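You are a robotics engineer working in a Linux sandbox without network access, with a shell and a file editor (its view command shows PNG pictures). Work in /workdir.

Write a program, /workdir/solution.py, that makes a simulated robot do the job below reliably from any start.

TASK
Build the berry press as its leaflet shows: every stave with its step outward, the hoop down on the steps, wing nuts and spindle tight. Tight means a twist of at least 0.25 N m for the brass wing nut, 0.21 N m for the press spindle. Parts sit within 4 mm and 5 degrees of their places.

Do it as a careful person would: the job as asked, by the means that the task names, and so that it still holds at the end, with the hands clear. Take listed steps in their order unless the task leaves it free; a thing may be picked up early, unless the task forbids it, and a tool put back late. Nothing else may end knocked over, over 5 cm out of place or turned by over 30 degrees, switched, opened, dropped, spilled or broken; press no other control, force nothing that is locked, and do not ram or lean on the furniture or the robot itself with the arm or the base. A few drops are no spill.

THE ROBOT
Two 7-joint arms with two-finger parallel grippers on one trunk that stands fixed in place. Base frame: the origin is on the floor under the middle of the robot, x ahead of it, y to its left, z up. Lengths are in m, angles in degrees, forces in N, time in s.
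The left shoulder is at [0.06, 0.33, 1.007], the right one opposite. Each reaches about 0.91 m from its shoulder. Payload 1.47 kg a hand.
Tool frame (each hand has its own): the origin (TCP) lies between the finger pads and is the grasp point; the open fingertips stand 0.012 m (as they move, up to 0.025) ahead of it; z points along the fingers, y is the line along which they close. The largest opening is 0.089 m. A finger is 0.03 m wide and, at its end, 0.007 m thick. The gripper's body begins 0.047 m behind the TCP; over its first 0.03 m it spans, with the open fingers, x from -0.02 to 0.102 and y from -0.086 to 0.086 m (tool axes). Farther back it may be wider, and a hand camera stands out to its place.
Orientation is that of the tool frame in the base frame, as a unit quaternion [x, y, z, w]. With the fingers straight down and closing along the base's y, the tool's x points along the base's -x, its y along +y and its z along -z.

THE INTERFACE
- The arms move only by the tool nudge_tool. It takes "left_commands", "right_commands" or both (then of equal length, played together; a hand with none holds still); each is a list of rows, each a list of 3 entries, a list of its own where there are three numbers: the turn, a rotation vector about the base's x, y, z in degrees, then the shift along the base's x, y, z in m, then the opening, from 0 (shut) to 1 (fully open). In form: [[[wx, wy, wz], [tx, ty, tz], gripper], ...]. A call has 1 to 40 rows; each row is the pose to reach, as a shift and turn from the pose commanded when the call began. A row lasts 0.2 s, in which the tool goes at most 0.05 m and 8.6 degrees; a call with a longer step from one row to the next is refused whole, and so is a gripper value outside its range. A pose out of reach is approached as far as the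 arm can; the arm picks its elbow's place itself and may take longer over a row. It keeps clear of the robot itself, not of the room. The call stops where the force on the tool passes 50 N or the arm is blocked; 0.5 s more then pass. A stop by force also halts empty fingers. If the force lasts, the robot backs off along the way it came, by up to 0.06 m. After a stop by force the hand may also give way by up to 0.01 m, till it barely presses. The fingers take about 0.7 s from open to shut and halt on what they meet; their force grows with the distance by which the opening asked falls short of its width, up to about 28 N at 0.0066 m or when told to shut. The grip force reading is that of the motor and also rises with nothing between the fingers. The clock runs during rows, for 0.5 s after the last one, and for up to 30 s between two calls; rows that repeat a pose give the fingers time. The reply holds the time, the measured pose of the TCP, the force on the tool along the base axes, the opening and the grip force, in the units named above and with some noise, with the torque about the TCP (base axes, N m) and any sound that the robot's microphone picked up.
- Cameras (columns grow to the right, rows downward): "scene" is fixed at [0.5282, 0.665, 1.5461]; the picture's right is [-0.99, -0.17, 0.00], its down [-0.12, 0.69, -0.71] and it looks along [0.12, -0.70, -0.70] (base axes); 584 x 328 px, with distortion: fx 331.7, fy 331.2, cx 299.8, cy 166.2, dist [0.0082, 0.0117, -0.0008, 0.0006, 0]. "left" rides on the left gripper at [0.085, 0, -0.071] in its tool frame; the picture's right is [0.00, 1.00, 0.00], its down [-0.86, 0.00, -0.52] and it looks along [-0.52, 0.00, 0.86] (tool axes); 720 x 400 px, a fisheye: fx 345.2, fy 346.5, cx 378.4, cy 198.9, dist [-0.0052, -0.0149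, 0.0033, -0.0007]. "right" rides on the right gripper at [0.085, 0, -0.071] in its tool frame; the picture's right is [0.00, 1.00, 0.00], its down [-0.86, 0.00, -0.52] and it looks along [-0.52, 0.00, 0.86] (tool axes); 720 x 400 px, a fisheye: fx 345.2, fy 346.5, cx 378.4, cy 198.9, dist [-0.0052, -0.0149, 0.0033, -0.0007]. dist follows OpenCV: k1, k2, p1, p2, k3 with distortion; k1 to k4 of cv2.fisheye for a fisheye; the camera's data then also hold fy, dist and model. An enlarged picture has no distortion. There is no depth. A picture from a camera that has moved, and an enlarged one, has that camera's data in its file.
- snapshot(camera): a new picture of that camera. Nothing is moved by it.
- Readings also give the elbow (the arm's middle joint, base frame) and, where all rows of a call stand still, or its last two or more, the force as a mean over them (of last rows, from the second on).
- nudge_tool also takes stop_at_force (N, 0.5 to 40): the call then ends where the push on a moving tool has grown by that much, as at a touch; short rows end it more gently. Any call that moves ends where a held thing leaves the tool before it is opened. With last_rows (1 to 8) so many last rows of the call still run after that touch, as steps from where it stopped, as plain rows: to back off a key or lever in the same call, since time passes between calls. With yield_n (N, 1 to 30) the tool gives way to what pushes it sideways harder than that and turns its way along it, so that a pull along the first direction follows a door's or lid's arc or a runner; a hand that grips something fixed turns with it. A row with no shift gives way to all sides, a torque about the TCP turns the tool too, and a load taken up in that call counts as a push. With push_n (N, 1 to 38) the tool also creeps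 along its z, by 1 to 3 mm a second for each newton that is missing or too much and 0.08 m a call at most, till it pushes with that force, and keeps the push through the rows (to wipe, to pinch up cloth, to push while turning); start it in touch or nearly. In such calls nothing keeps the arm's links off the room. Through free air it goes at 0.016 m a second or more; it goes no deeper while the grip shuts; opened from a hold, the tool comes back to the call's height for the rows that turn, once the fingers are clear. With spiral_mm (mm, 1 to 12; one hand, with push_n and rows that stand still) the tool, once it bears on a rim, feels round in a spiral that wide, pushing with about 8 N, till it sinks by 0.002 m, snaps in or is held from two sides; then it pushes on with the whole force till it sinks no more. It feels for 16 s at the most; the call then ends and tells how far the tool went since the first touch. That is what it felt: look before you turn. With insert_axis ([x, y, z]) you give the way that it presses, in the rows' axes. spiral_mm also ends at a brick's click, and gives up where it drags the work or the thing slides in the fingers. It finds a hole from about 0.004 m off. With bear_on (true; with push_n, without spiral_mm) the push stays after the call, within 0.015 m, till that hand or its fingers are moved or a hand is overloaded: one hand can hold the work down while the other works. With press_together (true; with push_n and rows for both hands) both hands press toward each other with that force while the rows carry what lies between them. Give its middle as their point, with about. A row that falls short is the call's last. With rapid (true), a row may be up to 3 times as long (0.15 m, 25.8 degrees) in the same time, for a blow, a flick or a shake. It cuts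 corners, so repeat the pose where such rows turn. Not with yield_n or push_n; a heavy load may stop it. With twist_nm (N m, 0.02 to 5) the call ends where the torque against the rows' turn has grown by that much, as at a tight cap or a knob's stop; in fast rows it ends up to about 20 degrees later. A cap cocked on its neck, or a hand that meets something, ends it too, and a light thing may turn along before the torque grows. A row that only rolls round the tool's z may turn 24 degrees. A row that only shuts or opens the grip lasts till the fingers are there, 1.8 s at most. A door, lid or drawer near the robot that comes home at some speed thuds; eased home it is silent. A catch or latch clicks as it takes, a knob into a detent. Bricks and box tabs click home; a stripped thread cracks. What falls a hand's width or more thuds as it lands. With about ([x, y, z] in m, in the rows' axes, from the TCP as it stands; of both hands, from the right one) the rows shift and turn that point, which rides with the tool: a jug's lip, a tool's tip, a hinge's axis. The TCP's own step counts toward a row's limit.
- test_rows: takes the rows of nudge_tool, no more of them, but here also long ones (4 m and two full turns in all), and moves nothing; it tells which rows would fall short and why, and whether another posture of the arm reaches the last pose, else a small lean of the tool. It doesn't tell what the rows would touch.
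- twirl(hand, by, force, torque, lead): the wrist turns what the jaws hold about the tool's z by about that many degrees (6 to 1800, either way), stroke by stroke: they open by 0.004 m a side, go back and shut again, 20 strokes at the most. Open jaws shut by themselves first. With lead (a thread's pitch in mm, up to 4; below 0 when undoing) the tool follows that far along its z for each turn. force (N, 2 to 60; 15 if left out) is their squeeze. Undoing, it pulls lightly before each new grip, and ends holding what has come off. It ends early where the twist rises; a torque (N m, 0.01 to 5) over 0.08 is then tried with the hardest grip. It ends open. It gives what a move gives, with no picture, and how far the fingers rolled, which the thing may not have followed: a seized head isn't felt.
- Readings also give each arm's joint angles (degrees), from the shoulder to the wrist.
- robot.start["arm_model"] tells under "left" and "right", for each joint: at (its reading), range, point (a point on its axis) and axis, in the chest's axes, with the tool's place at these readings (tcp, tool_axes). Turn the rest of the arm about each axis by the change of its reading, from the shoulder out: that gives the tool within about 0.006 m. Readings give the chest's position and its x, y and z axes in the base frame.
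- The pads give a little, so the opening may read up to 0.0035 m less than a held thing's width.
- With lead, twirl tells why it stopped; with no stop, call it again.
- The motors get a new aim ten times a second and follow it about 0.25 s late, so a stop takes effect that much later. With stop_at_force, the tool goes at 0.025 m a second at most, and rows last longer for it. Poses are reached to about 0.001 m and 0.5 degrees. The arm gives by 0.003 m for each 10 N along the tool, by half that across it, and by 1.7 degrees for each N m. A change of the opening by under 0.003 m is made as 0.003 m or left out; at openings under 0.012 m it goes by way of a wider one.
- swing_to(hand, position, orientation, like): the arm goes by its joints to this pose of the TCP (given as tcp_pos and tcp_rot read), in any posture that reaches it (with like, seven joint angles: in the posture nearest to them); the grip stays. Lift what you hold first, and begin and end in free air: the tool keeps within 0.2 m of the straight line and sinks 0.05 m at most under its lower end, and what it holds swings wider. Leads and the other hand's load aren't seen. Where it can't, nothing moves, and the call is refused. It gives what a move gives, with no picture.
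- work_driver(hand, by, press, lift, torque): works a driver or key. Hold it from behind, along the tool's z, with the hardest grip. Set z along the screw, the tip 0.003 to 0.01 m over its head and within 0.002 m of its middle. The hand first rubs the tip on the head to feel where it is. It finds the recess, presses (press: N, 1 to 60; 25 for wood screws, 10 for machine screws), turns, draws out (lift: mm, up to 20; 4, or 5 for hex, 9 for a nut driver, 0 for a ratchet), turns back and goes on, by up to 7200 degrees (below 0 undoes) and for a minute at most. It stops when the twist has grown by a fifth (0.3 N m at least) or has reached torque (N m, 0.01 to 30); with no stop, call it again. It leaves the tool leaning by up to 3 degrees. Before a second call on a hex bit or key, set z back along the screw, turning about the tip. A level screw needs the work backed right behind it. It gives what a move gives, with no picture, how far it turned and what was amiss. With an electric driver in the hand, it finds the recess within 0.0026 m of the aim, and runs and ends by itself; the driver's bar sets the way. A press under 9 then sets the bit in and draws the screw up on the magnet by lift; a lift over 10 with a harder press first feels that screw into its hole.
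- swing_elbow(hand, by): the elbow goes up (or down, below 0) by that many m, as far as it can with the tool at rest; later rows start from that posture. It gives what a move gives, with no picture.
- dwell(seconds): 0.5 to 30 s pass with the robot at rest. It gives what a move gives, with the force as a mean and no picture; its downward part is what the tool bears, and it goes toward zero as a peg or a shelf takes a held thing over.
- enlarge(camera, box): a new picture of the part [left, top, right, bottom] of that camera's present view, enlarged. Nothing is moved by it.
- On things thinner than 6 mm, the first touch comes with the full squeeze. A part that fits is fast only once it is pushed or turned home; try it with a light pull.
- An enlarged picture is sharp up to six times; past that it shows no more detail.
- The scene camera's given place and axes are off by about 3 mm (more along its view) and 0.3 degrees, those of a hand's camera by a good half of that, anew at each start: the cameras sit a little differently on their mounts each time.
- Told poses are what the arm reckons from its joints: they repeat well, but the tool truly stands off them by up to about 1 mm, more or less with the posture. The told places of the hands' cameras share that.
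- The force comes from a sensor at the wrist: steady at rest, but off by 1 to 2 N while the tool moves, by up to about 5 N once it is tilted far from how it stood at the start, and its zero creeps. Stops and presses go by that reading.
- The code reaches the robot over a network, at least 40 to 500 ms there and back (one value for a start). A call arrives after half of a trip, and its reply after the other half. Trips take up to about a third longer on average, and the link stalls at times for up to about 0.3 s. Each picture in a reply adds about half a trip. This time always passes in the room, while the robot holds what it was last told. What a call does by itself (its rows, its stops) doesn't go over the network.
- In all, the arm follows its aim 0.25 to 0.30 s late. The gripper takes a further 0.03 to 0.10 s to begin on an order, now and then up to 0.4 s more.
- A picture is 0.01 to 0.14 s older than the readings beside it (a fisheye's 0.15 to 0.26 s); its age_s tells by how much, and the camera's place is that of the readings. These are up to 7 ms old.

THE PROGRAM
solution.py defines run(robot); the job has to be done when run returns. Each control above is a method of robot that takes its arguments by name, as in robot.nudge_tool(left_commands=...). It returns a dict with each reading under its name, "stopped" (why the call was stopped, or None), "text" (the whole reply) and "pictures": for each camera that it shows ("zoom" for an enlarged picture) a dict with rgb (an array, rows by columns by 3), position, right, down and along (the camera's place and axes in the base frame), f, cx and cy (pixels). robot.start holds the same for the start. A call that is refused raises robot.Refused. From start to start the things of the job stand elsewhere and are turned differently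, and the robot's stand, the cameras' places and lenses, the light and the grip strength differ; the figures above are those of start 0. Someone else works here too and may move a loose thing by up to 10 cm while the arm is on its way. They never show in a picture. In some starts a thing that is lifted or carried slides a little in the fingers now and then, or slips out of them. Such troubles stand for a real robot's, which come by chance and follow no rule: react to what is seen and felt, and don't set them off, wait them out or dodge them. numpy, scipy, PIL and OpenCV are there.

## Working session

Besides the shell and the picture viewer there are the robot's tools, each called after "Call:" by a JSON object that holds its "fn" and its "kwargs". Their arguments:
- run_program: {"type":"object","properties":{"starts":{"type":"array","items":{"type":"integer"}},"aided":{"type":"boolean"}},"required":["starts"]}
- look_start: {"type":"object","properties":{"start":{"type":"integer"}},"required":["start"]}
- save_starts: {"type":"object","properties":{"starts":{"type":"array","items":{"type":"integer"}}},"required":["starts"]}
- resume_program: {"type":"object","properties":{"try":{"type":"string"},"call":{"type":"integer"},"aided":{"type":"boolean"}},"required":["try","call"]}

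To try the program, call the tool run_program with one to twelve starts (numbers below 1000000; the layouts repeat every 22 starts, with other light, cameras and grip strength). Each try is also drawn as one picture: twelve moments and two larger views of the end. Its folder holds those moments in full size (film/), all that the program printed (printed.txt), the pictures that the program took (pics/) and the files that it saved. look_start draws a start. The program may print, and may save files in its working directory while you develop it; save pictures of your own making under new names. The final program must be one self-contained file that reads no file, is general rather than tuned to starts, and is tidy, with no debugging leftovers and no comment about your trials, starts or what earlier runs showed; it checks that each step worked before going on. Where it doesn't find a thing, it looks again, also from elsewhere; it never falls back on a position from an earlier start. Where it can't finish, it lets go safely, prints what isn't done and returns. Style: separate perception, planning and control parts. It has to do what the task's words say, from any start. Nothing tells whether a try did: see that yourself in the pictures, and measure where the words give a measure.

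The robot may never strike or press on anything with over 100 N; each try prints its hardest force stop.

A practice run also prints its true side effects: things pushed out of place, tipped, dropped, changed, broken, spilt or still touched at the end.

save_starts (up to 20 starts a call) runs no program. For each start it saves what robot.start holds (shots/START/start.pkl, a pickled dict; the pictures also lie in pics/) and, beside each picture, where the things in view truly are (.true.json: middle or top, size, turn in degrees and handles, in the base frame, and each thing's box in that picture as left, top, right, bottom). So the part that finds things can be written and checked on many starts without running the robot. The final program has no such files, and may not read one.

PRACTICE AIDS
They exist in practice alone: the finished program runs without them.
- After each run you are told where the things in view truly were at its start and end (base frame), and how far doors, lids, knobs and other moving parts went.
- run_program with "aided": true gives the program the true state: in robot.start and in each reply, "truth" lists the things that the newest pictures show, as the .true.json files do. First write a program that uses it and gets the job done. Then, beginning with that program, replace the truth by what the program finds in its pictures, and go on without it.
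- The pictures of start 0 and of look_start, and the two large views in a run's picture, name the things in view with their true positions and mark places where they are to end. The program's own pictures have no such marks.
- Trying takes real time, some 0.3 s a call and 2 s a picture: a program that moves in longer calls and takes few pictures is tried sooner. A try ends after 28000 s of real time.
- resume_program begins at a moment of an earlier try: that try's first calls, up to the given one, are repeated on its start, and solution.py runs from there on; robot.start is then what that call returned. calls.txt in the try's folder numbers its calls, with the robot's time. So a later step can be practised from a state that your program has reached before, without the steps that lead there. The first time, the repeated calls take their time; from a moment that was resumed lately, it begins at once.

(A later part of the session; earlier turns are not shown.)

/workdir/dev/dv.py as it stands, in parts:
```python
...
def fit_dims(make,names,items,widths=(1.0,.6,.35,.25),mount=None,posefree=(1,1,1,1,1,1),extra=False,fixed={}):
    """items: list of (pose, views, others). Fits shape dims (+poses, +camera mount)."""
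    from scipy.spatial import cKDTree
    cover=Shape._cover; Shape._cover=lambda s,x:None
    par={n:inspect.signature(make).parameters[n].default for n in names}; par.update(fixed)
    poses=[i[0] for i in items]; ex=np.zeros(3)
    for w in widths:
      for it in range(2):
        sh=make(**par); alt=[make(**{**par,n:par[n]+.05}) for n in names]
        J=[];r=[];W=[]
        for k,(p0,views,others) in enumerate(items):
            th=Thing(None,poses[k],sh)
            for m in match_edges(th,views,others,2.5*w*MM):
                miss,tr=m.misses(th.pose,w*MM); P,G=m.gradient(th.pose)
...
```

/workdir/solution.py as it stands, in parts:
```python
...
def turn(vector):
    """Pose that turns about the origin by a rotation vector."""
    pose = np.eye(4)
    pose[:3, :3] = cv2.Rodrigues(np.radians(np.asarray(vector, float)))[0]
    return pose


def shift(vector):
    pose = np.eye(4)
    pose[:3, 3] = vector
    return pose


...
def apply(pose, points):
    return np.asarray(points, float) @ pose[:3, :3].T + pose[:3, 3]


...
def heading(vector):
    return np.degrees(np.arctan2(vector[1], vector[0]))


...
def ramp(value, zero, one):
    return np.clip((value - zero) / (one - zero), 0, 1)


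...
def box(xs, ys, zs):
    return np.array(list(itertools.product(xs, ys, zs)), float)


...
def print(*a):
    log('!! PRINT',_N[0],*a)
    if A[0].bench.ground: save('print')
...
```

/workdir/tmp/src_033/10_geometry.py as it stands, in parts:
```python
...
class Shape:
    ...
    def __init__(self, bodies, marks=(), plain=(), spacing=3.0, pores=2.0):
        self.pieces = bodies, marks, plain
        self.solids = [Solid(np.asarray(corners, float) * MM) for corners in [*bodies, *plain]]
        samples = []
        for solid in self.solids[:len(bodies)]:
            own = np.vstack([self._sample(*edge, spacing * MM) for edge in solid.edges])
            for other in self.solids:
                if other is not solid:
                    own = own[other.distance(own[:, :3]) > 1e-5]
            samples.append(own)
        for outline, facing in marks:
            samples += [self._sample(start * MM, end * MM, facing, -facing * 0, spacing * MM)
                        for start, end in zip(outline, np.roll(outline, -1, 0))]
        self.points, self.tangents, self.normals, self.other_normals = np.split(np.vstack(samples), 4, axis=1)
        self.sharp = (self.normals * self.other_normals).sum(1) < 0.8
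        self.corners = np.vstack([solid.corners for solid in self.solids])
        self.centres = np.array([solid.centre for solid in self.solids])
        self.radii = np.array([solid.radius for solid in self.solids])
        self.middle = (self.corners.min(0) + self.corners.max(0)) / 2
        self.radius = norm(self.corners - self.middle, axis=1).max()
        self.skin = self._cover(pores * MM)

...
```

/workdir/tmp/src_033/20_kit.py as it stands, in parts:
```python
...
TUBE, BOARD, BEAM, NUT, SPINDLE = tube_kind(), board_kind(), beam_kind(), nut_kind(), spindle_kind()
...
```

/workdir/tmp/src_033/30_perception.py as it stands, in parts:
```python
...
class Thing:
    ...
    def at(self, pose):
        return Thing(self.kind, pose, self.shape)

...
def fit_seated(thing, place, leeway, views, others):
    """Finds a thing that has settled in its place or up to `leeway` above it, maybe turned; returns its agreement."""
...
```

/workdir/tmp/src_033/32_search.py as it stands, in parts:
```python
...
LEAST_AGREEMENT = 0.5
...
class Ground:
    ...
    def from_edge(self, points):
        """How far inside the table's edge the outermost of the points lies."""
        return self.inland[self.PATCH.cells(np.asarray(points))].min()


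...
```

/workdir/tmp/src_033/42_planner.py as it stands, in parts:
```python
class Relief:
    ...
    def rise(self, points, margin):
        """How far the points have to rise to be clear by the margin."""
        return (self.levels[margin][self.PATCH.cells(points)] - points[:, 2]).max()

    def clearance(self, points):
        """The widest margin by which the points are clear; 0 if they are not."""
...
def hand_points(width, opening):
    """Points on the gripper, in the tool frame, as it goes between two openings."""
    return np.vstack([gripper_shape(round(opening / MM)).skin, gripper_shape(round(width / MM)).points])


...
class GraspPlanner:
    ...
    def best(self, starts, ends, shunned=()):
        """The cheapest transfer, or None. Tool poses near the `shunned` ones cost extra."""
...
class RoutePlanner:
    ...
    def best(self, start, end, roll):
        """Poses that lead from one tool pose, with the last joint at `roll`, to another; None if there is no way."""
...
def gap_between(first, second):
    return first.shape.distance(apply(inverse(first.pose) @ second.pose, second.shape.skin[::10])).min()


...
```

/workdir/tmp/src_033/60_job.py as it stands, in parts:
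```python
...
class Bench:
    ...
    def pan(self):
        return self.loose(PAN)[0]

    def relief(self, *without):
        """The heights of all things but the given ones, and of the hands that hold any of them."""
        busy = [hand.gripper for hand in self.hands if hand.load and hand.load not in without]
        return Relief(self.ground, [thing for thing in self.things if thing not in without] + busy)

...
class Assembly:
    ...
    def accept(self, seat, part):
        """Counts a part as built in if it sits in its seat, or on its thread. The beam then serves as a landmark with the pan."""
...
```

```bash
cd /workdir && sed -n 330,530p src/60_job.py
```

```text
            raise Setback(f"there is no way to take the {part.kind.name}")
        hand, (start, end) = self.bench.use(arm), poses
        self.close_in(hand, part, lifted(start, 0.045))
        self.origin = None
        hand.grip(0)
        if hand.feel(start, 5) < 4 * MM:
            hand.move(lifted(end, (hand.aim - start)[2, 3]), step=0.005, stop_at_force=5)
        hand.move(lifted(hand.aim, 0.035), step=0.01)
        part.pose = shift((end - start)[:3, 3]) @ part.pose


class Assembly:
    """Goes through the steps of the leaflet."""

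    def __init__(self, robot):
        self.bench = Bench(robot)
        self.handler = Handler(self.bench)
        self.seats = self.bench.seats
        self.pulls = 0

    def build(self):
        self.bench.take_stock()
        for step in (self.lift_beam, self.draw_pan_near, self.lay_beam_aside):
            self.handler.persist(step)
        self.seats[:12] = [seat for half in (self.seats[:6], self.seats[6:12]) for seat in sorted(half, key=self.nearness)]
        while self.seats:
            self.handler.persist(self.install, self.seats[0])
            if self.seats[0].kind in THREADS:
                self.handler.persist(self.tighten, self.seats[0], self.handler.part)
            self.seats.pop(0)

    def withdraw(self):
        """Puts down what is still held and takes both hands clear."""
        for hand in self.bench.hands if self.bench.ground else ():
            with contextlib.suppress(Setback, Impasse):
                if hand.load:
                    self.handler.put_aside(hand)
            with contextlib.suppress(Setback):
                self.bench.travel(hand, self.bench.rest_pose(hand))

    def lift_beam(self):
        """Holds the beam out of the pan's way."""
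        beam = self.bench.loose(BEAM)[0]
        for arm in self.bench.arms:
            transfer = self.handler.plan(beam, [beam.pose], 0.06, [arm])
            if transfer:
                hand = self.handler.take(beam, transfer)
                self.bench.travel(hand, tool_pose([0.68, 0.31 * arm.sign, 0.92], 0 if abs(heading(hand.pose[:3, 0])) < 150 else 180))
                break
        return True

    def draw_pan_near(self):
        """Gives the pan a pull toward where the hands reach all of it; returns True once none is needed."""
        bench, pan = self.bench, self.bench.pan
        hand = next(hand for hand in bench.hands[::-1] if not hand.load)
        relief = bench.relief(pan, *(other.load for other in bench.hands))
        pull = DragPlanner(relief, bench.arms, pan, bench.loose(STAVE)).best(hand.arm)
        if pull is None or self.pulls == 3:
            return True
        transfer, way = pull
        self.handler.grasp(pan, transfer)
        self.pulls += 1
        with contextlib.suppress(Setback):
            hand.drag([pose @ inverse(hand.hold) for pose in way[1:]])
        hand.grasp = hand.grasp._replace(opening=hand.grasp.width + 6 * MM)
        self.handler.let_go(hand, transfer.retreat)
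        bench.locate(pan, pan.middle)
        return False

    def lay_beam_aside(self):
        for hand in self.bench.hands:
            if hand.load:
                self.handler.put_aside(self.bench.use(hand.arm))
                self.bench.locate(self.handler.part, self.handler.part.middle)
        return True

    def nearness(self, seat):
        """Within a step of the leaflet the far seats come first, while there is room to lean the hand."""
        return -min(norm((self.bench.pan.pose @ seat.pose)[:2, 3] - arm.shoulder[:2]) for arm in self.bench.arms)

    def candidates(self, seat):
        """The loose parts for a seat, the fittest first: each hand serves the seats on its own side."""
        pan, (left, right) = self.bench.pan, self.bench.arms

        def leftness(point):
            return norm(point - right.shoulder) - norm(point - left.shoulder)

        def unfitness(part):
            distance = norm((part.middle - pan.pose[:3, 3])[:2])
            return distance > 0.1, (part.middle[1] > pan.pose[1, 3]) != (match.middle[1] > pan.pose[1, 3]), part.pose[2, 2] < 0.9, distance

        parts = sorted(self.bench.loose(seat.kind), key=lambda part: leftness(part.middle))
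        places = [leftness((pan.pose @ other.pose)[:3, 3]) for other in self.seats if other.kind is seat.kind]
        match = parts[sum(place < places[0] for place in places)]
        return sorted(parts, key=unfitness)

    def install(self, seat):
        """Brings a part to its seat, or a stage nearer; returns whether it now sits there."""
        bench, handler = self.bench, self.handler
        place, parts = bench.pan.pose @ seat.pose, self.candidates(seat)
        if any(self.accept(seat, part) for part in parts):
            return True
        if seat.kind is HOOP and apart(parts[0].pose, place) < 0.02:
            return self.inspect(self.press_down(parts[0]), seat, parts[0])
        twins = [turn(Z * angle) for angle in range(0, 360, 20)] if seat.kind in THREADS else seat.kind.twins
        ends, entry = [lifted(place, seat.gap) @ twin for twin in twins], seat.entry - seat.gap + HOVER
        strayed = norm((parts[0].middle - bench.pan.pose[:3, 3])[:2]) < 0.1
        part, transfer = handler.choose(parts[:1 if strayed else 4], ends, entry)
        if transfer is None:
            handler.ferry(part, ends, entry)
            return False
        hand = handler.take(part, transfer)
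        handler.shunned.append(transfer.end @ transfer.grasp.tool)
        end = frame(transfer.end[:3, 3], (handler.shunned[-1] @ hand.hold)[:3, 1], Z) if seat.kind in THREADS else transfer.end
        self.insert(hand, seat, inverse(bench.pan.pose) @ end, entry)
        handler.let_go(hand, transfer.retreat)
        return self.inspect(hand, seat, part)

    def insert(self, hand, seat, place, entry):
        """Lowers the load of a hand from the height `entry` to a place in the pan's frame."""
        bench = self.bench
        for _ in range(4):
            bench.travel(hand, lifted(bench.pan.pose @ place, entry) @ inverse(hand.hold))
            if not bench.measure(hand, bench.watch(hand)):
                continue
            tool, beyond = bench.pan.pose @ place @ inverse(hand.hold), 5 * MM * (seat.gap < 0.01)
            if bench.relief(hand.load).rise(apply(tool, hand.gripper.shape.skin), 0) > 3 * MM:
                break
            if hand.feel(tool, 5, beyond) < 3.5 * MM:
                return
            if hand.work_in(tool[2, 3], beyond):
                bench.measure(hand, bench.watch(hand))
                if abs(hand.load.pose[2, 2]) > 0.97 and norm((hand.load.pose - bench.pan.pose @ place)[:2, 3]) < 8 * MM:
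                    return
            hand.move(lifted(hand.pose, entry - (hand.pose - tool)[2, 3]), step=0.008)
        raise Setback(f"{seat.name} did not go in")

    def inspect(self, hand, seat, part):
        """Looks how a part that was let go over its seat has settled; returns True if it sits there."""
        bench, views = self.bench, self.bench.watch(hand)
        if fit_seated(part, bench.pan.pose @ seat.pose, seat.gap + 0.008, views, bench.things) < LEAST_AGREEMENT or not self.accept(seat, part):
            raise Setback(f"{seat.name} is not seen in its place")
        return True

    def accept(self, seat, part):
        """Counts a part as built in if it sits in its seat, or on its thread. The beam then serves as a landmark with the pan."""
        bench = self.bench
        if not sits(part, bench.pan.pose @ seat.pose, seat.gap + 3 * MM if seat.kind in THREADS else 0):
            return False
        self.handler.part, bench.built[part] = part, inverse(bench.pan.pose) @ part.pose
        if seat.kind is BEAM:
            bench.things.remove(part)
            bench.pan.shape = bench.pan.shape.joined(part.shape, seat.pose[:3, 3])
        return True

    def press_down(self, hoop):
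        """Presses with shut fingers on the high side of a hoop that has stuck on the staves; returns the hand."""
        self.handler.part = hoop
        rim = max(apply(hoop.pose, circle(0.0775, 0.016)), key=lambda point: point[2])
        poses = [frame(rim + Z * fingertip(0), sign * (rim - hoop.middle), -Z) for sign in (1, -1)]
        arm, tool = easiest(self.bench.arms, poses)
        hand = self.bench.use(arm)
        hand.grip(0)
        self.bench.travel(hand, lifted(tool, HOVER))
        hand.feel(tool, 15, beyond=0.03)
        hand.move(lifted(hand.aim, 0.06), step=0.02)
        hand.grip(0.06)
        return hand

    def tighten(self, seat, part):
        """Screws a part down from above; returns whether it ended tight on its seat."""
        bench, thread = self.bench, THREADS[seat.kind]
        width, span = seat.kind.grips[0].width, np.ptp(part.shape.corners[:, 0])
        stance = tool_pose(Z * (3.5 * MM + fingertip(width)))
        arm, tool = easiest(bench.arms, [levelled(part.pose) @ twin @ stance for twin in seat.kind.twins])
        hand = bench.use(arm)
        hand.width = span + 10 * MM
        bench.travel(hand, arm.leaned_into_reach(lifted(tool, 0.05), 0.05))
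        self.inspect(hand, seat, part)
        place = bench.pan.pose @ seat.pose
        tool = min((levelled(part.pose) @ twin @ stance for twin in seat.kind.twins), key=lambda pose: norm(pose - hand.pose))
        hand.move(lifted(tool, 0.024))
        if hand.feel(tool, 7) > 3.5 * MM:
            raise Setback(f"the fingers did not get round {seat.name}")
        tight = hand.screw(thread, (place @ stance)[2, 3])
        hand.move(lifted(hand.aim, 0.024), arm.leaned_into_reach(lifted(hand.aim, 0.05), 0.05), step=0.02)
        return self.inspect(hand, seat, part) and tight and sits(part, bench.pan.pose @ seat.pose)


def run(robot):
    assembly = Assembly(robot)
    try:
        assembly.build()
        print("The berry press is built.")
    except (Setback, Impasse) as reason:
        print(f"Stopped, because {reason}. Not done: {', '.join(seat.name for seat in assembly.seats)}.")
    finally:
        assembly.withdraw()
```

```bash
cd /workdir && python - <<'E'
import re
p='src/50_control.py'; s=open(p).read()
s=re.sub(r'self\.lens = robot\.start\["pictures"\]\.get\(side\).*', 'self.lens = robot.start["pictures"][side]', s); open(p,'w').write(s)
p='src/10_geometry.py'; s=open(p).read()
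s=s.replace('-facing * 0','np.zeros(3)'); open(p,'w').write(s)
E
cat src/40_arm.py; ./build.sh; python -m pyflakes solution.py 2>&1 | head; python - <<'E'
import ast,re,collections
s=open('/workdir/solution.py').read()
t=ast.parse(s)
names=set()
for n in ast.walk(t):
    if isinstance(n,(ast.FunctionDef,ast.ClassDef)): names.add(n.name)
    if isinstance(n,ast.Name) and isinstance(n.ctx,ast.Store): names.add(n.id)
    if isinstance(n,ast.Attribute) and isinstance(n.ctx,ast.Store): names.add(n.attr)
    if isinstance(n,ast.arg): names.add(n.arg)
loads=collections.Counter()
for n in ast.walk(t):
    if isinstance(n,ast.Name) and isinstance(n.ctx,ast.Load): loads[n.id]+=1
    if isinstance(n,ast.Attribute) and isinstance(n.ctx,ast.Load): loads[n.attr]+=1
print('never read:',[n for n in names if not loads[n]])
# unused locals per function
for f in ast.walk(t):
    if isinstance(f,ast.FunctionDef):
        st={n.id for n in ast.walk(f) if isinstance(n,ast.Name) and isinstance(n.ctx,ast.Store)}|{a.arg for a in f.args.args}
        ld={n.id for n in ast.walk(f) if isinstance(n,ast.Name) and isinstance(n.ctx,ast.Load)}
        u=st-ld-{'_','self'}
        if u: print(f.name,u)
print(max(len(l) for l in s.splitlines()), sum(len(l)>140 for l in s.splitlines()), sum(len(l)>120 for l in s.splitlines()))
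E
grep -n "#" solution.py | grep -v "=====" ; grep -n -i "truth\|open(\|print(\|pickle\|imwrite" solution.py
```

```text
# ======================================================================================================================
# Planning
# ======================================================================================================================

def turns(axis, angles):
    """Rotation matrices about one axis."""
    return Rotation.from_rotvec(np.outer(angles, axis), degrees=True).as_matrix()


def tool_pose(position, yaw=0.0, tilt=0.0):
    """Fingers down and the camera toward the given bearing; a tilt swings the fingers that way, too."""
    return shift(position) @ turn(Z * yaw) @ turn(-Y * tilt) @ turn(X * 180)


class Posture:
    def __init__(self, joints, strain, elbow, wrist):
        self.joints, self.strain, self.elbow, self.wrist = joints, strain, elbow, wrist


class Arm:
    """The kinematics of one arm."""

    UPPER = np.array([0.0525, 0, 0.293])
    FORE = np.array([-0.0775, 0, 0.3425])
    HAND = np.array([-0.076, 0, 0.2468])
    ROLLS = np.arange(-168.0, 169, 4)
    UNROLL = turns(Z, -ROLLS - 180)
    STRAIGHT = 22.9
    LEAST_BEND = 17

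    def __init__(self, side, chest):
        self.sign = 1 if side == "left" else -1
        self.shoulder = np.asarray(chest) + [0.06, 0.33 * self.sign, 0]

    def pose(self, joints):
        """The tool pose at the given joint angles."""
        first, second, third, elbow, twist, nod, roll = (turn(Y * angle if k % 2 else -Z * self.sign * angle) for k, angle in enumerate(joints))
        wrist = shift(self.shoulder) @ first @ second @ third @ shift(self.UPPER) @ elbow @ shift(self.FORE)
        return wrist @ twist @ nod @ shift(self.HAND) @ roll @ turn(Z * 180)

    def posture(self, pose, roll=None):
        """The easiest elbow-up posture for a tool pose, if need be with the last joint near `roll`; None if out of reach."""
        hands = pose[:3, :3] @ self.UNROLL
        reach = pose[:3, 3] - hands @ self.HAND - self.shoulder
        length, toward = norm(reach, axis=1), unit(reach)
        upper, fore = norm(self.UPPER), norm(self.FORE)
        bend = np.degrees(np.arccos(np.clip((length ** 2 - upper ** 2 - fore ** 2) / (2 * upper * fore), -1, 1)))
        if bend.max() < self.LEAST_BEND:
            return None
        unbend = turns(Y, -bend - self.STRAIGHT)
        sine, _, cosine = unit(unbend @ self.UPPER + self.FORE).T
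        hinge = hands[:, :, 1]
        along = (hinge * toward).sum(1)
        across = unit(hinge - along[:, None] * toward)
        share = -cosine * along / (np.abs(sine) * np.sqrt(1 - along ** 2) + 1e-9)
        possible = (np.abs(share) < 1) & (bend > self.LEAST_BEND) & (bend < 145)
        if roll is not None:
            possible &= np.abs(-self.sign * self.ROLLS - roll) < 70
        best = None
        for branch in (-1, 1):
            swivel = share[:, None] * across + branch * np.sqrt(np.abs(1 - share ** 2))[:, None] * np.cross(toward, across)
            forearm = cosine[:, None] * toward + np.abs(sine)[:, None] * swivel
            under = (toward - cosine[:, None] * forearm) / sine[:, None]
            elbow_axis = np.cross(forearm, under)
            twist = np.degrees(np.arctan2(-(hinge * under).sum(1), (hinge * elbow_axis).sum(1)))
            nod = np.degrees(np.arctan2(-(hands[:, :, 0] * forearm).sum(1), (hands[:, :, 2] * forearm).sum(1)))
            lean = np.degrees(np.arccos(np.clip((elbow_axis * unit(np.cross(Z, toward))).sum(1), -1, 1)))
            strain = ((lean / 50) ** 2 + (twist / 90) ** 2 + (self.ROLLS / 150) ** 4 + (20 / (bend + 1e-6)) ** 3
                      + (twist / 45) ** 2 * np.exp(-(nod / 20) ** 2) + 3 * ramp(nod, 25, 0))
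            strain[~possible | (lean > 75) | (np.abs(twist) > 140) | (nod < -85) | (nod > 160)] = np.inf
            k = strain.argmin()
            if strain[k] < (best.strain if best else np.inf):
                upper_arm = np.column_stack([under[k], elbow_axis[k], forearm[k]]) @ unbend[k]
                joints = np.array([*self._shoulder_angles(upper_arm), bend[k] + self.STRAIGHT, twist[k], nod[k], self.ROLLS[k]])
                joints[::2] *= -self.sign
                best = Posture(joints, strain[k], self.shoulder + upper_arm @ self.UPPER, self.shoulder + reach[k])
        return best

    def inward(self, pose):
        return unit((self.shoulder + 0.4 * X - pose[:3, 3]) * [1, 1, 0])

    def reaches(self, pose):
        return bool(self.posture(pose) or self.posture(shift(self.inward(pose) * 4 * MM) @ pose))

    def within_reach(self, pose):
        """The pose, drawn in toward the shoulder as far as it takes to reach it."""
        return next(filter(self.posture, (shift(self.inward(pose) * pull) @ pose for pull in np.arange(0, 0.3, 0.004))), pose)

    def leaned_into_reach(self, pose, depth, most=20):
        """The pose, leaned toward the shoulder about a point `depth` under it as far as it takes to reach it."""
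        pivot, axis = shift(pose[:3, 3] - Z * depth), np.cross(Z, unit((self.shoulder - pose[:3, 3]) * [1, 1, 0]))
        return next(filter(self.posture, (pivot @ turn(axis * lean) @ inverse(pivot) @ pose for lean in np.arange(0, most, 0.7))), pose)

    @staticmethod
    def _shoulder_angles(upper_arm):
        first, third = heading(upper_arm[:, 2]), heading(upper_arm[2] * [-1, 1, 0])
        second = angle_between(upper_arm[:, 2], Z)
        if abs(first) + abs(third) > 180:
            return wrapped(first + 180), -second, wrapped(third + 180)
        return first, second, third


def easiest(arms, poses):
    """The arm, and the one of the tool poses, at which there is the least strain."""
    def strain(choice):
        postures = [choice[0].posture(lifted(choice[1], height)) for height in (0, 0.05)]
        return sum(posture.strain if posture else 100 for posture in postures)

    return min(itertools.product(arms, poses), key=strain)


2310 solution.py
python3.13: No module named pyflakes
never read: ['run', '__init__', '_']
160 17 103
18:# Geometry
262:# The kit and the gripper (the shapes are given in millimetres)
448:# Perception
1097:# Planning
1574:# Control
1785:# The job
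1986:                print(f"Setback: {setback}.")
2306:        print("The berry press is built.")
2308:        print(f"Stopped, because {reason}. Not done: {', '.join(seat.name for seat in assembly.seats)}.")
```

```bash
cd /workdir && python - <<'E'
p='src/40_arm.py'; s=open(p).read()
s=s.replace('''class Posture:
    def __init__(self, joints, strain, elbow, wrist):
        self.joints, self.strain, self.elbow, self.wrist = joints, strain, elbow, wrist
''','''Posture = collections.namedtuple("Posture", "joints strain elbow wrist")
''')
open(p,'w').write(s)
E
grep -n "posture" src/42_planner.py src/50_control.py src/60_job.py; awk 'length>140 {print FILENAME": "FNR": "$0}' src/*.py
```

```text
src/42_planner.py:45:def forearm_points(posture):
src/42_planner.py:47:    return np.vstack([circle(0.045, -0.05, 8) + point for point in np.linspace(posture.wrist, posture.elbow, 6)[:4]])
src/42_planner.py:129:            low = arm.posture(tool)
src/42_planner.py:130:            high = low and arm.posture(lifted(tool, rise), low.joints[6])
src/42_planner.py:150:        if not (arm.posture(tool) and arm.posture(lifted(tool, rise)) and is_sound(self.kind.shape, inverse(grasp.tool), grasp.width)):
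src/42_planner.py:155:            if arm.posture(steps[-1]) and not any(self._touches(step, grasp.opening, pose) or self.relief.rise(apply(step, own), 1) > 0 for step in steps):
src/42_planner.py:189:        goal = self.arm.posture(end)
src/42_planner.py:234:            posture = self.arm.posture(pose, roll)
src/42_planner.py:235:            if posture is None or self.relief.rise(forearm_points(posture), 12) > 0:
src/42_planner.py:237:            roll = posture.joints[6]
src/42_planner.py:362:            if TABLE + rise < skin[:, 2].max() - 7 * MM and arm.posture(steps[0]) and arm.posture(lifted(steps[-1], 2 * HOVER)):
src/50_control.py:194:        """Takes the arm by its joints, with the fingers swung up and ahead on the way, to its usual posture."""
src/60_job.py:99:                    hand.swing(hand.arm.posture(self.overhead(hand, *self.SURVEY[hand.side][0])).joints)
src/20_kit.py: 55:     grips = [(Z * height, line, width, cost + extra) for height, cost in ((71, 0), (52, 1), (30, 4), (8, 5)) for line, width, extra in ((Y, 14, 0), (X, 25, 2))]
src/20_kit.py: 179:               np.vstack([box((-10, 10), [half + 16], [tip - 44]), box((-7, 7), [knuckle], (tip - 68, tip - 86)), box((-10, 10), [30], [-75])])]
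src/20_kit.py: 181:     body = [np.vstack([box((-x * a, x * a), (-y * b, y * b), [z]) for z, x, y in part for a, b in ((1, 0.75), (0.55, 1))]) for part in sections]
src/30_perception.py: 229:         best_fit(rival, nudged if spread else [best.pose @ turn(Z * roll) for roll in range(-90, 90, 10)], views, others, (3, 3, 3, 5, 5, 5))
src/32_search.py: 101:         guesses = [guess for rest in rests or kind.rests for height in heights for guess in self.guesses(kind, lifted(rest, height), count + 5)]
src/32_search.py: 117:                 found = distinct(thing if thing.likeness > SURE else tumbled(thing, self.views, others, seed) for thing in found[:count + 4])
src/40_arm.py: 35:         first, second, third, elbow, twist, nod, roll = (turn(Y * angle if k % 2 else -Z * self.sign * angle) for k, angle in enumerate(joints))
src/42_planner.py: 155:             if arm.posture(steps[-1]) and not any(self._touches(step, grasp.opening, pose) or self.relief.rise(apply(step, own), 1) > 0 for step in steps):
src/42_planner.py: 276:         return (np.maximum(beyond, 0) ** 2).sum(0) / 0.03 ** 2 + sum(ramp(gap, 1.1, 0.7).sum(1) for gap in gaps) + 200 * ramp(inland, 0.012, 0)
src/42_planner.py: 299:     return {TUBE: kind.rests[::-1], SPINDLE: kind.rests[1:2], NUT: slanted, BEAM: [*BEAM.rests, BEAM.resting(turn(X * 22))]}.get(kind, kind.rests)
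src/42_planner.py: 315:             poses = [pose for pose in poses if relief.ground.from_edge(apply(pose, part.shape.corners)) > 0 and relief.rise(apply(pose, skin), margin) < 2 * MM]
src/42_planner.py: 345:     return GraspPlanner(relief, arms, part.kind, HOVER).best([part.pose], [pose for pose in poses if gap_between(part.at(pose), neighbour) > 0.045])
src/42_planner.py: 354:         if relief.ground.from_edge(skin + push) < 0.02 or any(relief.rise(skin + step, 1) > touching for step in np.linspace(0, 1.2 * push, 20)):
src/50_control.py: 169:             stopped = self.roll(1.03 * (self.WIND_LIMIT - start), 23 if place[2] - lowest > 2 * thread.pitch else 12, push_n=4, twist_nm=0.15)
src/60_job.py: 248:         tool = shift(apply(change, pads)) @ turn(Z * (heading((change @ planned)[:3, 1]) - heading(planned[:3, 1]))) @ shift(-pads) @ planned
src/60_job.py: 288:         roomy = hand.load and hand.load.kind is SPINDLE and self.bench.relief(hand.load).clearance(apply(hand.pose, hand_points(wide, wide)))
src/60_job.py: 470:         if fit_seated(part, bench.pan.pose @ seat.pose, seat.gap + 0.008, views, bench.things) < LEAST_AGREEMENT or not self.accept(seat, part):
```

```bash
cd /workdir && ./build.sh && cp solution.py tmp/before_wrap.py && python - <<'E'
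def sub(p,a,b):
    p='src/'+p; s=open(p).read(); assert s.count(a)==1,(p,a,s.count(a)); open(p,'w').write(s.replace(a,b))
sub('20_kit.py',"(30, 4), (8, 5)) for line,","(30, 4), (8, 5))\n             for line,")
sub('20_kit.py',"(tip - 68, tip - 86)), box((-10, 10), [30]","(tip - 68, tip - 86)),\n                         box((-10, 10), [30]")
sub('20_kit.py',"(0.55, 1))]) for part in sections]","(0.55, 1))])\n            for part in sections]")
sub('30_perception.py',"range(-90, 90, 10)], views, others,","range(-90, 90, 10)],\n                 views, others,")
sub('32_search.py',"for height in heights for guess in self.guesses","for height in heights\n                   for guess in self.guesses")
sub('32_search.py',"others, seed) for thing in found[:count + 4])","others, seed)\n                                 for thing in found[:count + 4])")
sub('40_arm.py',"-Z * self.sign * angle) for k, angle in","-Z * self.sign * angle)\n                                                         for k, angle in")
sub('42_planner.py',"grasp.opening, pose) or self.relief.rise(apply(step, own), 1) > 0 for step in steps):","grasp.opening, pose)\n                                                  or self.relief.rise(apply(step, own), 1) > 0 for step in steps):")
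sub('42_planner.py',"return (np.maximum(beyond, 0) ** 2).sum(0) / 0.03 ** 2 + sum(ramp(gap, 1.1, 0.7).sum(1) for gap in gaps) + 200 * ramp(inland, 0.012, 0)",
 "return ((np.maximum(beyond, 0) ** 2).sum(0) / 0.03 ** 2 + sum(ramp(gap, 1.1, 0.7).sum(1) for gap in gaps)\n                + 200 * ramp(inland, 0.012, 0))")
sub('42_planner.py',"NUT: slanted, BEAM:","NUT: slanted,\n            BEAM:")
sub('42_planner.py',"part.shape.corners)) > 0 and relief.rise(apply(pose, skin), margin)","part.shape.corners)) > 0\n                     and relief.rise(apply(pose, skin), margin)")
sub('42_planner.py',".best([part.pose], [pose for pose in poses if gap_between(part.at(pose), neighbour) > 0.045])",".best(\n        [part.pose], [pose for pose in poses if gap_between(part.at(pose), neighbour) > 0.045])")
sub('42_planner.py',"if relief.ground.from_edge(skin + push) < 0.02 or any(relief.rise(skin + step, 1) > touching for step in np.linspace(0, 1.2 * push, 20)):",
 "if (relief.ground.from_edge(skin + push) < 0.02\n                or any(relief.rise(skin + step, 1) > touching for step in np.linspace(0, 1.2 * push, 20))):")
sub('50_control.py',"else 12, push_n=4,","else 12,\n                                push_n=4,")
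sub('60_job.py',"tool = shift(apply(change, pads)) @ turn(Z * (heading((change @ planned)[:3, 1]) - heading(planned[:3, 1]))) @ shift(-pads) @ planned",
 "tool = (shift(apply(change, pads)) @ turn(Z * (heading((change @ planned)[:3, 1]) - heading(planned[:3, 1])))\n                @ shift(-pads) @ planned)")
sub('60_job.py',"roomy = hand.load and hand.load.kind is SPINDLE and self.bench.relief(hand.load).clearance(apply(hand.pose, hand_points(wide, wide)))",
 "roomy = (hand.load and hand.load.kind is SPINDLE\n                 and self.bench.relief(hand.load).clearance(apply(hand.pose, hand_points(wide, wide))))")
sub('60_job.py',"if fit_seated(part, bench.pan.pose @ seat.pose, seat.gap + 0.008, views, bench.things) < LEAST_AGREEMENT or not self.accept(seat, part):",
 "if (fit_seated(part, bench.pan.pose @ seat.pose, seat.gap + 0.008, views, bench.things) < LEAST_AGREEMENT\n                or not self.accept(seat, part)):")
E
./build.sh && python -c "
import ast
print(ast.dump(ast.parse(open('solution.py').read()))==ast.dump(ast.parse(open('tmp/before_wrap.py').read())))"; awk 'length>140' solution.py | wc -l; OMP_NUM_THREADS=1 python -c "import solution"; cp -r src tmp/src_034; cp solution.py tmp/solution_034.py; df -h /workdir | tail -1
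```

```text
2308 solution.py
2325 solution.py
True
0
/dev/vda        252G   15G   67G  18% /
```

Call:
{"fn": "run_program", "kwargs": {"starts": [264,265,266,267,268,269,270,271]}}

```text
start 264: the program ran to its end; ended at 1259 s after 582 calls; force stops 0; side effects: none; picture: runs/034_start264/film.png
truly, at the start (base frame, m): berry press pan middle [0.757, -0.015, 0.825], turned -93.0 degrees; oak stave middle [0.563, 0.325, 0.8], turned 1.0 degrees; oak stave middle [0.563, 0.277, 0.8], turned 1.0 degrees; oak stave middle [0.564, 0.229, 0.8], turned 1.0 degrees; oak stave middle [0.619, 0.326, 0.8], turned 1.0 degrees; oak stave middle [0.619, 0.278, 0.8], turned 1.0 degrees; oak stave middle [0.62, 0.23, 0.8], turned 1.0 degrees; oak stave middle [0.536, -0.177, 0.8], turned -180.0 degrees; oak stave middle [0.536, -0.225, 0.8], turned -180.0 degrees; oak stave middle [0.536, -0.273, 0.8], turned -180.0 degrees; oak stave middle [0.592, -0.177, 0.8], turned -180.0 degrees; oak stave middle [0.592, -0.225, 0.8], turned -180.0 degrees; oak stave middle [0.592, -0.273, 0.8], turned -180.0 degrees; steel hoop middle [0.772, 0.246, 0.748], turned -24.0 degrees; round pressing plate middle [0.739, -0.238, 0.766], turned -9.0 degrees; oak cross beam middle [0.566, 0.034, 0.754], turned -73.0 degrees
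truly, at the end (base frame, m): berry press pan middle [0.601, -0.049, 0.825], turned -57.0 degrees; oak stave middle [0.675, -0.023, 0.808], turned -72.0 degrees; oak stave middle [0.558, 0.003, 0.808], turned 48.0 degrees; oak stave middle [0.624, 0.023, 0.808], turned -12.0 degrees; oak stave middle [0.542, -0.03, 0.808], turned 78.0 degrees; oak stave middle [0.588, 0.022, 0.808], turned 18.0 degrees; oak stave middle [0.656, 0.007, 0.808], turned -42.0 degrees; oak stave middle [0.677, -0.059, 0.808], turned -102.0 degrees; oak stave middle [0.63, -0.11, 0.808], turned -162.0 degrees; oak stave middle [0.563, -0.095, 0.808], turned 138.0 degrees; oak stave middle [0.543, -0.065, 0.808], turned 108.0 degrees; oak stave middle [0.661, -0.091, 0.808], turned -132.0 degrees; oak stave middle [0.595, -0.112, 0.808], turned 168.0 degrees; steel hoop middle [0.61, -0.044, 0.847], turned -54.0 degrees; round pressing plate middle [0.609, -0.044, 0.782], turned -31.0 degrees; oak cross beam middle [0.61, -0.044, 0.884], turned -57.0 degrees
Setback: the tube slipped out of the fingers.
Setback: the fingers did not get round the wing nut.
Setback: the fingers did not get round the wing nut.
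The berry press is built.

start 265: the program ran to its end; ended at 1271 s after 566 calls; force stops 0; side effects: none; picture: runs/034_start265/film.png
truly, at the start (base frame, m): berry press pan middle [0.768, -0.016, 0.825], turned -91.0 degrees; oak stave middle [0.575, 0.337, 0.8], turned 0.0 degrees; oak stave middle [0.575, 0.289, 0.8], turned 0.0 degrees; oak stave middle [0.575, 0.241, 0.8], turned 0.0 degrees; oak stave middle [0.631, 0.337, 0.8], turned 0.0 degrees; oak stave middle [0.631, 0.289, 0.8], turned 0.0 degrees; oak stave middle [0.631, 0.241, 0.8], turned 0.0 degrees; oak stave middle [0.543, -0.179, 0.8], turned -179.0 degrees; oak stave middle [0.544, -0.227, 0.8], turned -179.0 degrees; oak stave middle [0.544, -0.275, 0.8], turned -179.0 degrees; oak stave middle [0.599, -0.178, 0.8], turned -179.0 degrees; oak stave middle [0.6, -0.226, 0.8], turned -179.0 degrees; oak stave middle [0.6, -0.274, 0.8], turned -179.0 degrees; steel hoop middle [0.777, 0.239, 0.748], turned -109.0 degrees; round pressing plate middle [0.725, -0.229, 0.766], turned 177.0 degrees; oak cross beam middle [0.591, 0.036, 0.754], turned -81.0 degrees
truly, at the end (base frame, m): berry press pan middle [0.596, -0.049, 0.825], turned -55.0 degrees; oak stave middle [0.669, -0.021, 0.808], turned -70.0 degrees; oak stave middle [0.581, 0.021, 0.808], turned 19.0 degrees; oak stave middle [0.617, 0.024, 0.808], turned -10.0 degrees; oak stave middle [0.536, -0.032, 0.808], turned 80.0 degrees; oak stave middle [0.551, 0.001, 0.808], turned 50.0 degrees; oak stave middle [0.649, 0.009, 0.808], turned -41.0 degrees; oak stave middle [0.672, -0.057, 0.808], turned -100.0 degrees; oak stave middle [0.627, -0.11, 0.808], turned -161.0 degrees; oak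 stave middle [0.559, -0.097, 0.808], turned 140.0 degrees; oak stave middle [0.538, -0.067, 0.808], turned 110.0 degrees; oak stave middle [0.657, -0.089, 0.808], turned -130.0 degrees; oak stave middle [0.591, -0.112, 0.808], turned 170.0 degrees; steel hoop middle [0.604, -0.044, 0.847], turned -160.0 degrees; round pressing plate middle [0.605, -0.043, 0.782], turned -115.0 degrees; oak cross beam middle [0.605, -0.044, 0.884], turned -56.0 degrees
The berry press is built.

start 266: the program ran to its end; ended at 1222 s after 552 calls; force stops 0; side effects: none; picture: runs/034_start266/film.png
truly, at the start (base frame, m): berry press pan middle [0.736, 0.065, 0.825], turned -89.0 degrees; oak stave middle [0.591, 0.374, 0.8], turned -11.0 degrees; oak stave middle [0.581, 0.327, 0.8], turned -11.0 degrees; oak stave middle [0.572, 0.28, 0.8], turned -11.0 degrees; oak stave middle [0.646, 0.363, 0.8], turned -11.0 degrees; oak stave middle [0.636, 0.316, 0.8], turned -11.0 degrees; oak stave middle [0.627, 0.269, 0.8], turned -11.0 degrees; oak stave middle [0.562, -0.137, 0.8], turned -180.0 degrees; oak stave middle [0.562, -0.185, 0.8], turned -180.0 degrees; oak stave middle [0.562, -0.233, 0.8], turned -180.0 degrees; oak stave middle [0.618, -0.137, 0.8], turned -180.0 degrees; oak stave middle [0.618, -0.185, 0.8], turned -180.0 degrees; oak stave middle [0.618, -0.233, 0.8], turned -180.0 degrees; steel hoop middle [0.784, 0.323, 0.748], turned 77.0 degrees; round pressing plate middle [0.768, -0.144, 0.766], turned -93.0 degrees; oak cross beam middle [0.557, 0.086, 0.754], turned -76.0 degrees
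truly, at the end (base frame, m): berry press pan middle [0.593, 0.036, 0.825], turned -59.0 degrees; oak stave middle [0.668, 0.06, 0.808], turned -74.0 degrees; oak stave middle [0.551, 0.089, 0.808], turned 46.0 degrees; oak stave middle [0.618, 0.108, 0.808], turned -14.0 degrees; oak stave middle [0.534, 0.058, 0.808], turned 76.0 degrees; oak stave middle [0.582, 0.107, 0.808], turned 16.0 degrees; oak stave middle [0.649, 0.09, 0.808], turned -44.0 degrees; oak stave middle [0.668, 0.024, 0.808], turned -104.0 degrees; oak stave middle [0.62, -0.026, 0.808], turned -164.0 degrees; oak stave middle [0.553, -0.009, 0.808], turned 136.0 degrees; oak stave middle [0.534, 0.022, 0.808], turned 106.0 degrees; oak stave middle [0.651, -0.008, 0.808], turned -134.0 degrees; oak stave middle [0.584, -0.026, 0.808], turned 166.0 degrees; steel hoop middle [0.6, 0.04, 0.847], turned 68.0 degrees; round pressing plate middle [0.602, 0.042, 0.782], turned 177.0 degrees; oak cross beam middle [0.601, 0.041, 0.884], turned -59.0 degrees
Setback: the spindle needs another grasp.
The berry press is built.

start 267: the program ran to its end; ended at 1178 s after 552 calls; force stops 0; side effects: none; picture: runs/034_start267/film.png
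truly, at the start (base frame, m): berry press pan middle [0.765, 0.054, 0.825], turned -94.0 degrees; oak stave middle [0.58, 0.371, 0.8], turned 11.0 degrees; oak stave middle [0.589, 0.324, 0.8], turned 11.0 degrees; oak stave middle [0.598, 0.277, 0.8], turned 11.0 degrees; oak stave middle [0.636, 0.381, 0.8], turned 11.0 degrees; oak stave middle [0.644, 0.334, 0.8], turned 11.0 degrees; oak stave middle [0.653, 0.287, 0.8], turned 11.0 degrees; oak stave middle [0.564, -0.124, 0.8], turned -176.0 degrees; oak stave middle [0.567, -0.172, 0.8], turned -176.0 degrees; oak stave middle [0.571, -0.219, 0.8], turned -176.0 degrees; oak stave middle [0.62, -0.12, 0.8], turned -176.0 degrees; oak stave middle [0.623, -0.168, 0.8], turned -176.0 degrees; oak stave middle [0.626, -0.216, 0.8], turned -176.0 degrees; steel hoop middle [0.784, 0.314, 0.748], turned -87.0 degrees; round pressing plate middle [0.833, -0.173, 0.766], turned 88.0 degrees; oak cross beam middle [0.547, 0.092, 0.754], turned -81.0 degrees
truly, at the end (base frame, m): berry press pan middle [0.595, 0.015, 0.825], turned -58.0 degrees; oak stave middle [0.552, 0.067, 0.808], turned 47.0 degrees; oak stave middle [0.582, 0.086, 0.808], turned 17.0 degrees; oak stave middle [0.65, 0.071, 0.808], turned -43.0 degrees; oak stave middle [0.669, 0.04, 0.808], turned -73.0 degrees; oak stave middle [0.536, 0.035, 0.808], turned 77.0 degrees; oak stave middle [0.618, 0.087, 0.808], turned -13.0 degrees; oak stave middle [0.671, 0.004, 0.808], turned -102.0 degrees; oak stave middle [0.624, -0.047, 0.808], turned -163.0 degrees; oak stave middle [0.557, -0.031, 0.808], turned 137.0 degrees; oak stave middle [0.537, -0.001, 0.808], turned 107.0 degrees; oak stave middle [0.654, -0.027, 0.808], turned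 -133.0 degrees; oak stave middle [0.588, -0.048, 0.808], turned 167.0 degrees; steel hoop middle [0.602, 0.019, 0.847], turned -148.0 degrees; round pressing plate middle [0.603, 0.02, 0.782], turned 87.0 degrees; oak cross beam middle [0.603, 0.02, 0.884], turned -57.0 degrees
The berry press is built.

start 268: the program ran to its end; ended at 1280 s after 576 calls; force stops 0; side effects: none; picture: runs/034_start268/film.png
truly, at the start (base frame, m): berry press pan middle [0.709, 0.093, 0.825], turned -90.0 degrees; oak stave middle [0.588, 0.417, 0.8], turned -11.0 degrees; oak stave middle [0.579, 0.369, 0.8], turned -11.0 degrees; oak stave middle [0.57, 0.322, 0.8], turned -11.0 degrees; oak stave middle [0.643, 0.406, 0.8], turned -11.0 degrees; oak stave middle [0.634, 0.359, 0.8], turned -11.0 degrees; oak stave middle [0.625, 0.312, 0.8], turned -11.0 degrees; oak stave middle [0.586, -0.082, 0.8], turned 178.0 degrees; oak stave middle [0.585, -0.13, 0.8], turned 178.0 degrees; oak stave middle [0.583, -0.178, 0.8], turned 178.0 degrees; oak stave middle [0.642, -0.084, 0.8], turned 178.0 degrees; oak stave middle [0.641, -0.132, 0.8], turned 178.0 degrees; oak stave middle [0.639, -0.18, 0.8], turned 178.0 degrees; steel hoop middle [0.781, 0.331, 0.748], turned -105.0 degrees; round pressing plate middle [0.788, -0.137, 0.766], turned 91.0 degrees; oak cross beam middle [0.545, 0.117, 0.754], turned -95.0 degrees
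truly, at the end (base frame, m): berry press pan middle [0.598, 0.06, 0.825], turned -62.0 degrees; oak stave middle [0.674, 0.08, 0.808], turned -78.0 degrees; oak stave middle [0.559, 0.115, 0.808], turned 43.0 degrees; oak stave middle [0.627, 0.13, 0.808], turned -17.0 degrees; oak stave middle [0.54, 0.085, 0.808], turned 73.0 degrees; oak stave middle [0.591, 0.132, 0.808], turned 13.0 degrees; oak stave middle [0.657, 0.111, 0.808], turned -47.0 degrees; oak stave middle [0.539, 0.049, 0.808], turned 103.0 degrees; oak stave middle [0.654, 0.014, 0.808], turned -137.0 degrees; oak stave middle [0.586, -0.002, 0.808], turned 163.0 degrees; oak stave middle [0.673, 0.044, 0.808], turned -107.0 degrees; oak stave middle [0.622, -0.003, 0.808], turned -167.0 degrees; oak stave middle [0.556, 0.017, 0.808], turned 133.0 degrees; steel hoop middle [0.607, 0.065, 0.847], turned -162.0 degrees; round pressing plate middle [0.607, 0.066, 0.782], turned 55.0 degrees; oak cross beam middle [0.607, 0.064, 0.884], turned -62.0 degrees
Setback: the beam slipped out of the fingers.
Setback: the pan is not where it was.
The berry press is built.

start 269: the program ran to its end; ended at 1256 s after 574 calls; force stops 0; side effects: none; picture: runs/034_start269/film.png
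truly, at the start (base frame, m): berry press pan middle [0.709, 0.095, 0.825], turned -94.0 degrees; oak stave middle [0.54, 0.413, 0.8], turned 9.0 degrees; oak stave middle [0.547, 0.366, 0.8], turned 9.0 degrees; oak stave middle [0.555, 0.318, 0.8], turned 9.0 degrees; oak stave middle [0.595, 0.422, 0.8], turned 9.0 degrees; oak stave middle [0.603, 0.375, 0.8], turned 9.0 degrees; oak stave middle [0.61, 0.327, 0.8], turned 9.0 degrees; oak stave middle [0.56, -0.081, 0.8], turned -180.0 degrees; oak stave middle [0.56, -0.129, 0.8], turned -180.0 degrees; oak stave middle [0.56, -0.177, 0.8], turned -180.0 degrees; oak stave middle [0.616, -0.081, 0.8], turned -180.0 degrees; oak stave middle [0.616, -0.129, 0.8], turned -180.0 degrees; oak stave middle [0.616, -0.177, 0.8], turned -180.0 degrees; steel hoop middle [0.808, 0.369, 0.748], turned 34.0 degrees; round pressing plate middle [0.775, -0.135, 0.766], turned -123.0 degrees; oak cross beam middle [0.529, 0.115, 0.754], turned -89.0 degrees
truly, at the end (base frame, m): berry press pan middle [0.596, 0.047, 0.825], turned -56.0 degrees; oak stave middle [0.536, 0.065, 0.808], turned 79.0 degrees; oak stave middle [0.581, 0.118, 0.808], turned 19.0 degrees; oak stave middle [0.649, 0.104, 0.808], turned -41.0 degrees; oak stave middle [0.669, 0.075, 0.808], turned -71.0 degrees; oak stave middle [0.552, 0.097, 0.808], turned 49.0 degrees; oak stave middle [0.617, 0.12, 0.808], turned -11.0 degrees; oak stave middle [0.672, 0.039, 0.808], turned -101.0 degrees; oak stave middle [0.627, -0.013, 0.808], turned -161.0 degrees; oak stave middle [0.559, -0.001, 0.808], turned 139.0 degrees; oak stave middle [0.539, 0.029, 0.808], turned 109.0 degrees; oak stave middle [0.657, 0.007, 0.808], turned -131.0 degrees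; oak stave middle [0.591, -0.016, 0.808], turned 169.0 degrees; steel hoop middle [0.603, 0.052, 0.847], turned 43.0 degrees; round pressing plate middle [0.603, 0.051, 0.782], turned -32.0 degrees; oak cross beam middle [0.605, 0.052, 0.884], turned -56.0 degrees
Setback: the plate is not where it was.
The berry press is built.

start 270: the program ran to its end; ended at 1367 s after 554 calls; force stops 0; side effects: none; picture: runs/034_start270/film.png
truly, at the start (base frame, m): berry press pan middle [0.73, 0.1, 0.825], turned -90.0 degrees; oak stave middle [0.572, 0.427, 0.8], turned -3.0 degrees; oak stave middle [0.569, 0.379, 0.8], turned -3.0 degrees; oak stave middle [0.567, 0.331, 0.8], turned -3.0 degrees; oak stave middle [0.628, 0.424, 0.8], turned -3.0 degrees; oak stave middle [0.625, 0.376, 0.8], turned -3.0 degrees; oak stave middle [0.623, 0.328, 0.8], turned -3.0 degrees; oak stave middle [0.56, -0.079, 0.8], turned 178.0 degrees; oak stave middle [0.559, -0.127, 0.8], turned 178.0 degrees; oak stave middle [0.557, -0.175, 0.8], turned 178.0 degrees; oak stave middle [0.616, -0.081, 0.8], turned 178.0 degrees; oak stave middle [0.615, -0.129, 0.8], turned 178.0 degrees; oak stave middle [0.613, -0.177, 0.8], turned 178.0 degrees; steel hoop middle [0.808, 0.349, 0.748], turned 115.0 degrees; round pressing plate middle [0.761, -0.131, 0.766], turned -129.0 degrees; oak cross beam middle [0.572, 0.089, 0.754], turned -94.0 degrees
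truly, at the end (base frame, m): berry press pan middle [0.599, 0.059, 0.825], turned -58.0 degrees; oak stave middle [0.673, 0.085, 0.808], turned -73.0 degrees; oak stave middle [0.556, 0.111, 0.808], turned 47.0 degrees; oak stave middle [0.623, 0.132, 0.808], turned -13.0 degrees; oak stave middle [0.539, 0.079, 0.808], turned 77.0 degrees; oak stave middle [0.586, 0.13, 0.808], turned 17.0 degrees; oak stave middle [0.654, 0.115, 0.808], turned -43.0 degrees; oak stave middle [0.675, 0.049, 0.808], turned -103.0 degrees; oak stave middle [0.628, -0.002, 0.808], turned -163.0 degrees; oak stave middle [0.56, 0.013, 0.808], turned 138.0 degrees; oak stave middle [0.541, 0.044, 0.808], turned 107.0 degrees; oak stave middle [0.658, 0.017, 0.808], turned -133.0 degrees; oak stave middle [0.592, -0.003, 0.808], turned 167.0 degrees; steel hoop middle [0.607, 0.064, 0.847], turned 87.0 degrees; round pressing plate middle [0.608, 0.064, 0.782], turned -71.0 degrees; oak cross beam middle [0.608, 0.064, 0.884], turned -58.0 degrees
Setback: the fingers did not get round the hoop.
The berry press is built.

start 271: the program ran to its end; ended at 1265 s after 556 calls; force stops 0; side effects: none; picture: runs/034_start271/film.png
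truly, at the start (base frame, m): berry press pan middle [0.739, 0.107, 0.825], turned -81.0 degrees; oak stave middle [0.551, 0.404, 0.8], turned 8.0 degrees; oak stave middle [0.558, 0.356, 0.8], turned 8.0 degrees; oak stave middle [0.565, 0.309, 0.8], turned 8.0 degrees; oak stave middle [0.607, 0.412, 0.8], turned 8.0 degrees; oak stave middle [0.614, 0.364, 0.8], turned 8.0 degrees; oak stave middle [0.62, 0.317, 0.8], turned 8.0 degrees; oak stave middle [0.55, -0.08, 0.8], turned -174.0 degrees; oak stave middle [0.554, -0.128, 0.8], turned -174.0 degrees; oak stave middle [0.559, -0.176, 0.8], turned -174.0 degrees; oak stave middle [0.605, -0.075, 0.8], turned -174.0 degrees; oak stave middle [0.61, -0.122, 0.8], turned -174.0 degrees; oak stave middle [0.615, -0.17, 0.8], turned -174.0 degrees; steel hoop middle [0.777, 0.365, 0.748], turned 15.0 degrees; round pressing plate middle [0.829, -0.125, 0.766], turned 157.0 degrees; oak cross beam middle [0.566, 0.119, 0.754], turned -93.0 degrees
truly, at the end (base frame, m): berry press pan middle [0.599, 0.064, 0.825], turned -64.0 degrees; oak stave middle [0.541, 0.09, 0.808], turned 71.0 degrees; oak stave middle [0.594, 0.136, 0.808], turned 11.0 degrees; oak stave middle [0.659, 0.114, 0.808], turned -49.0 degrees; oak stave middle [0.675, 0.081, 0.808], turned -79.0 degrees; oak stave middle [0.561, 0.12, 0.808], turned 40.0 degrees; oak stave middle [0.63, 0.134, 0.808], turned -19.0 degrees; oak stave middle [0.673, 0.046, 0.808], turned -109.0 degrees; oak stave middle [0.62, 0.0, 0.808], turned -169.0 degrees; oak stave middle [0.555, 0.023, 0.808], turned 131.0 degrees; oak stave middle [0.539, 0.055, 0.808], turned 101.0 degrees; oak stave middle [0.653, 0.016, 0.808], turned -139.0 degrees;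 oak stave middle [0.585, 0.003, 0.808], turned 161.0 degrees; steel hoop middle [0.607, 0.067, 0.847], turned 7.0 degrees; round pressing plate middle [0.608, 0.067, 0.782], turned -170.0 degrees; oak cross beam middle [0.608, 0.068, 0.884], turned -64.0 degrees
The berry press is built.
```

```bash
cd /workdir && ls runs/034_start264 runs/034_start264/film && tail -5 runs/034_start264/calls.txt && cat runs/034_start264/printed.txt && python -c "
from PIL import Image
print(Image.open('runs/034_start264/film.png').size)"; ls runs/034_start264/pics | tail -6
```

```text
runs/034_start264:
calls.txt
film
film.png
pics
printed.txt
solution.py

runs/034_start264/film:
00_0s.png
01_66s.png
02_103s.png
03_147s.png
04_212s.png
05_302s.png
06_376s.png
07_521s.png
08_731s.png
09_917s.png
10_1082s.png
11_1259s.png
578 1248.9 s nudge_tool
579 1248.9 s enlarge
580 1249.1 s enlarge
581 1257.2 s nudge_tool
582 1259.4 s nudge_tool
Setback: the tube slipped out of the fingers.
Setback: the fingers did not get round the wing nut.
Setback: the fingers did not get round the wing nut.
The berry press is built.
(1280, 1000)
586_zoom.json
586_zoom.png
634_zoom.json
634_zoom.png
635_zoom.json
635_zoom.png
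```

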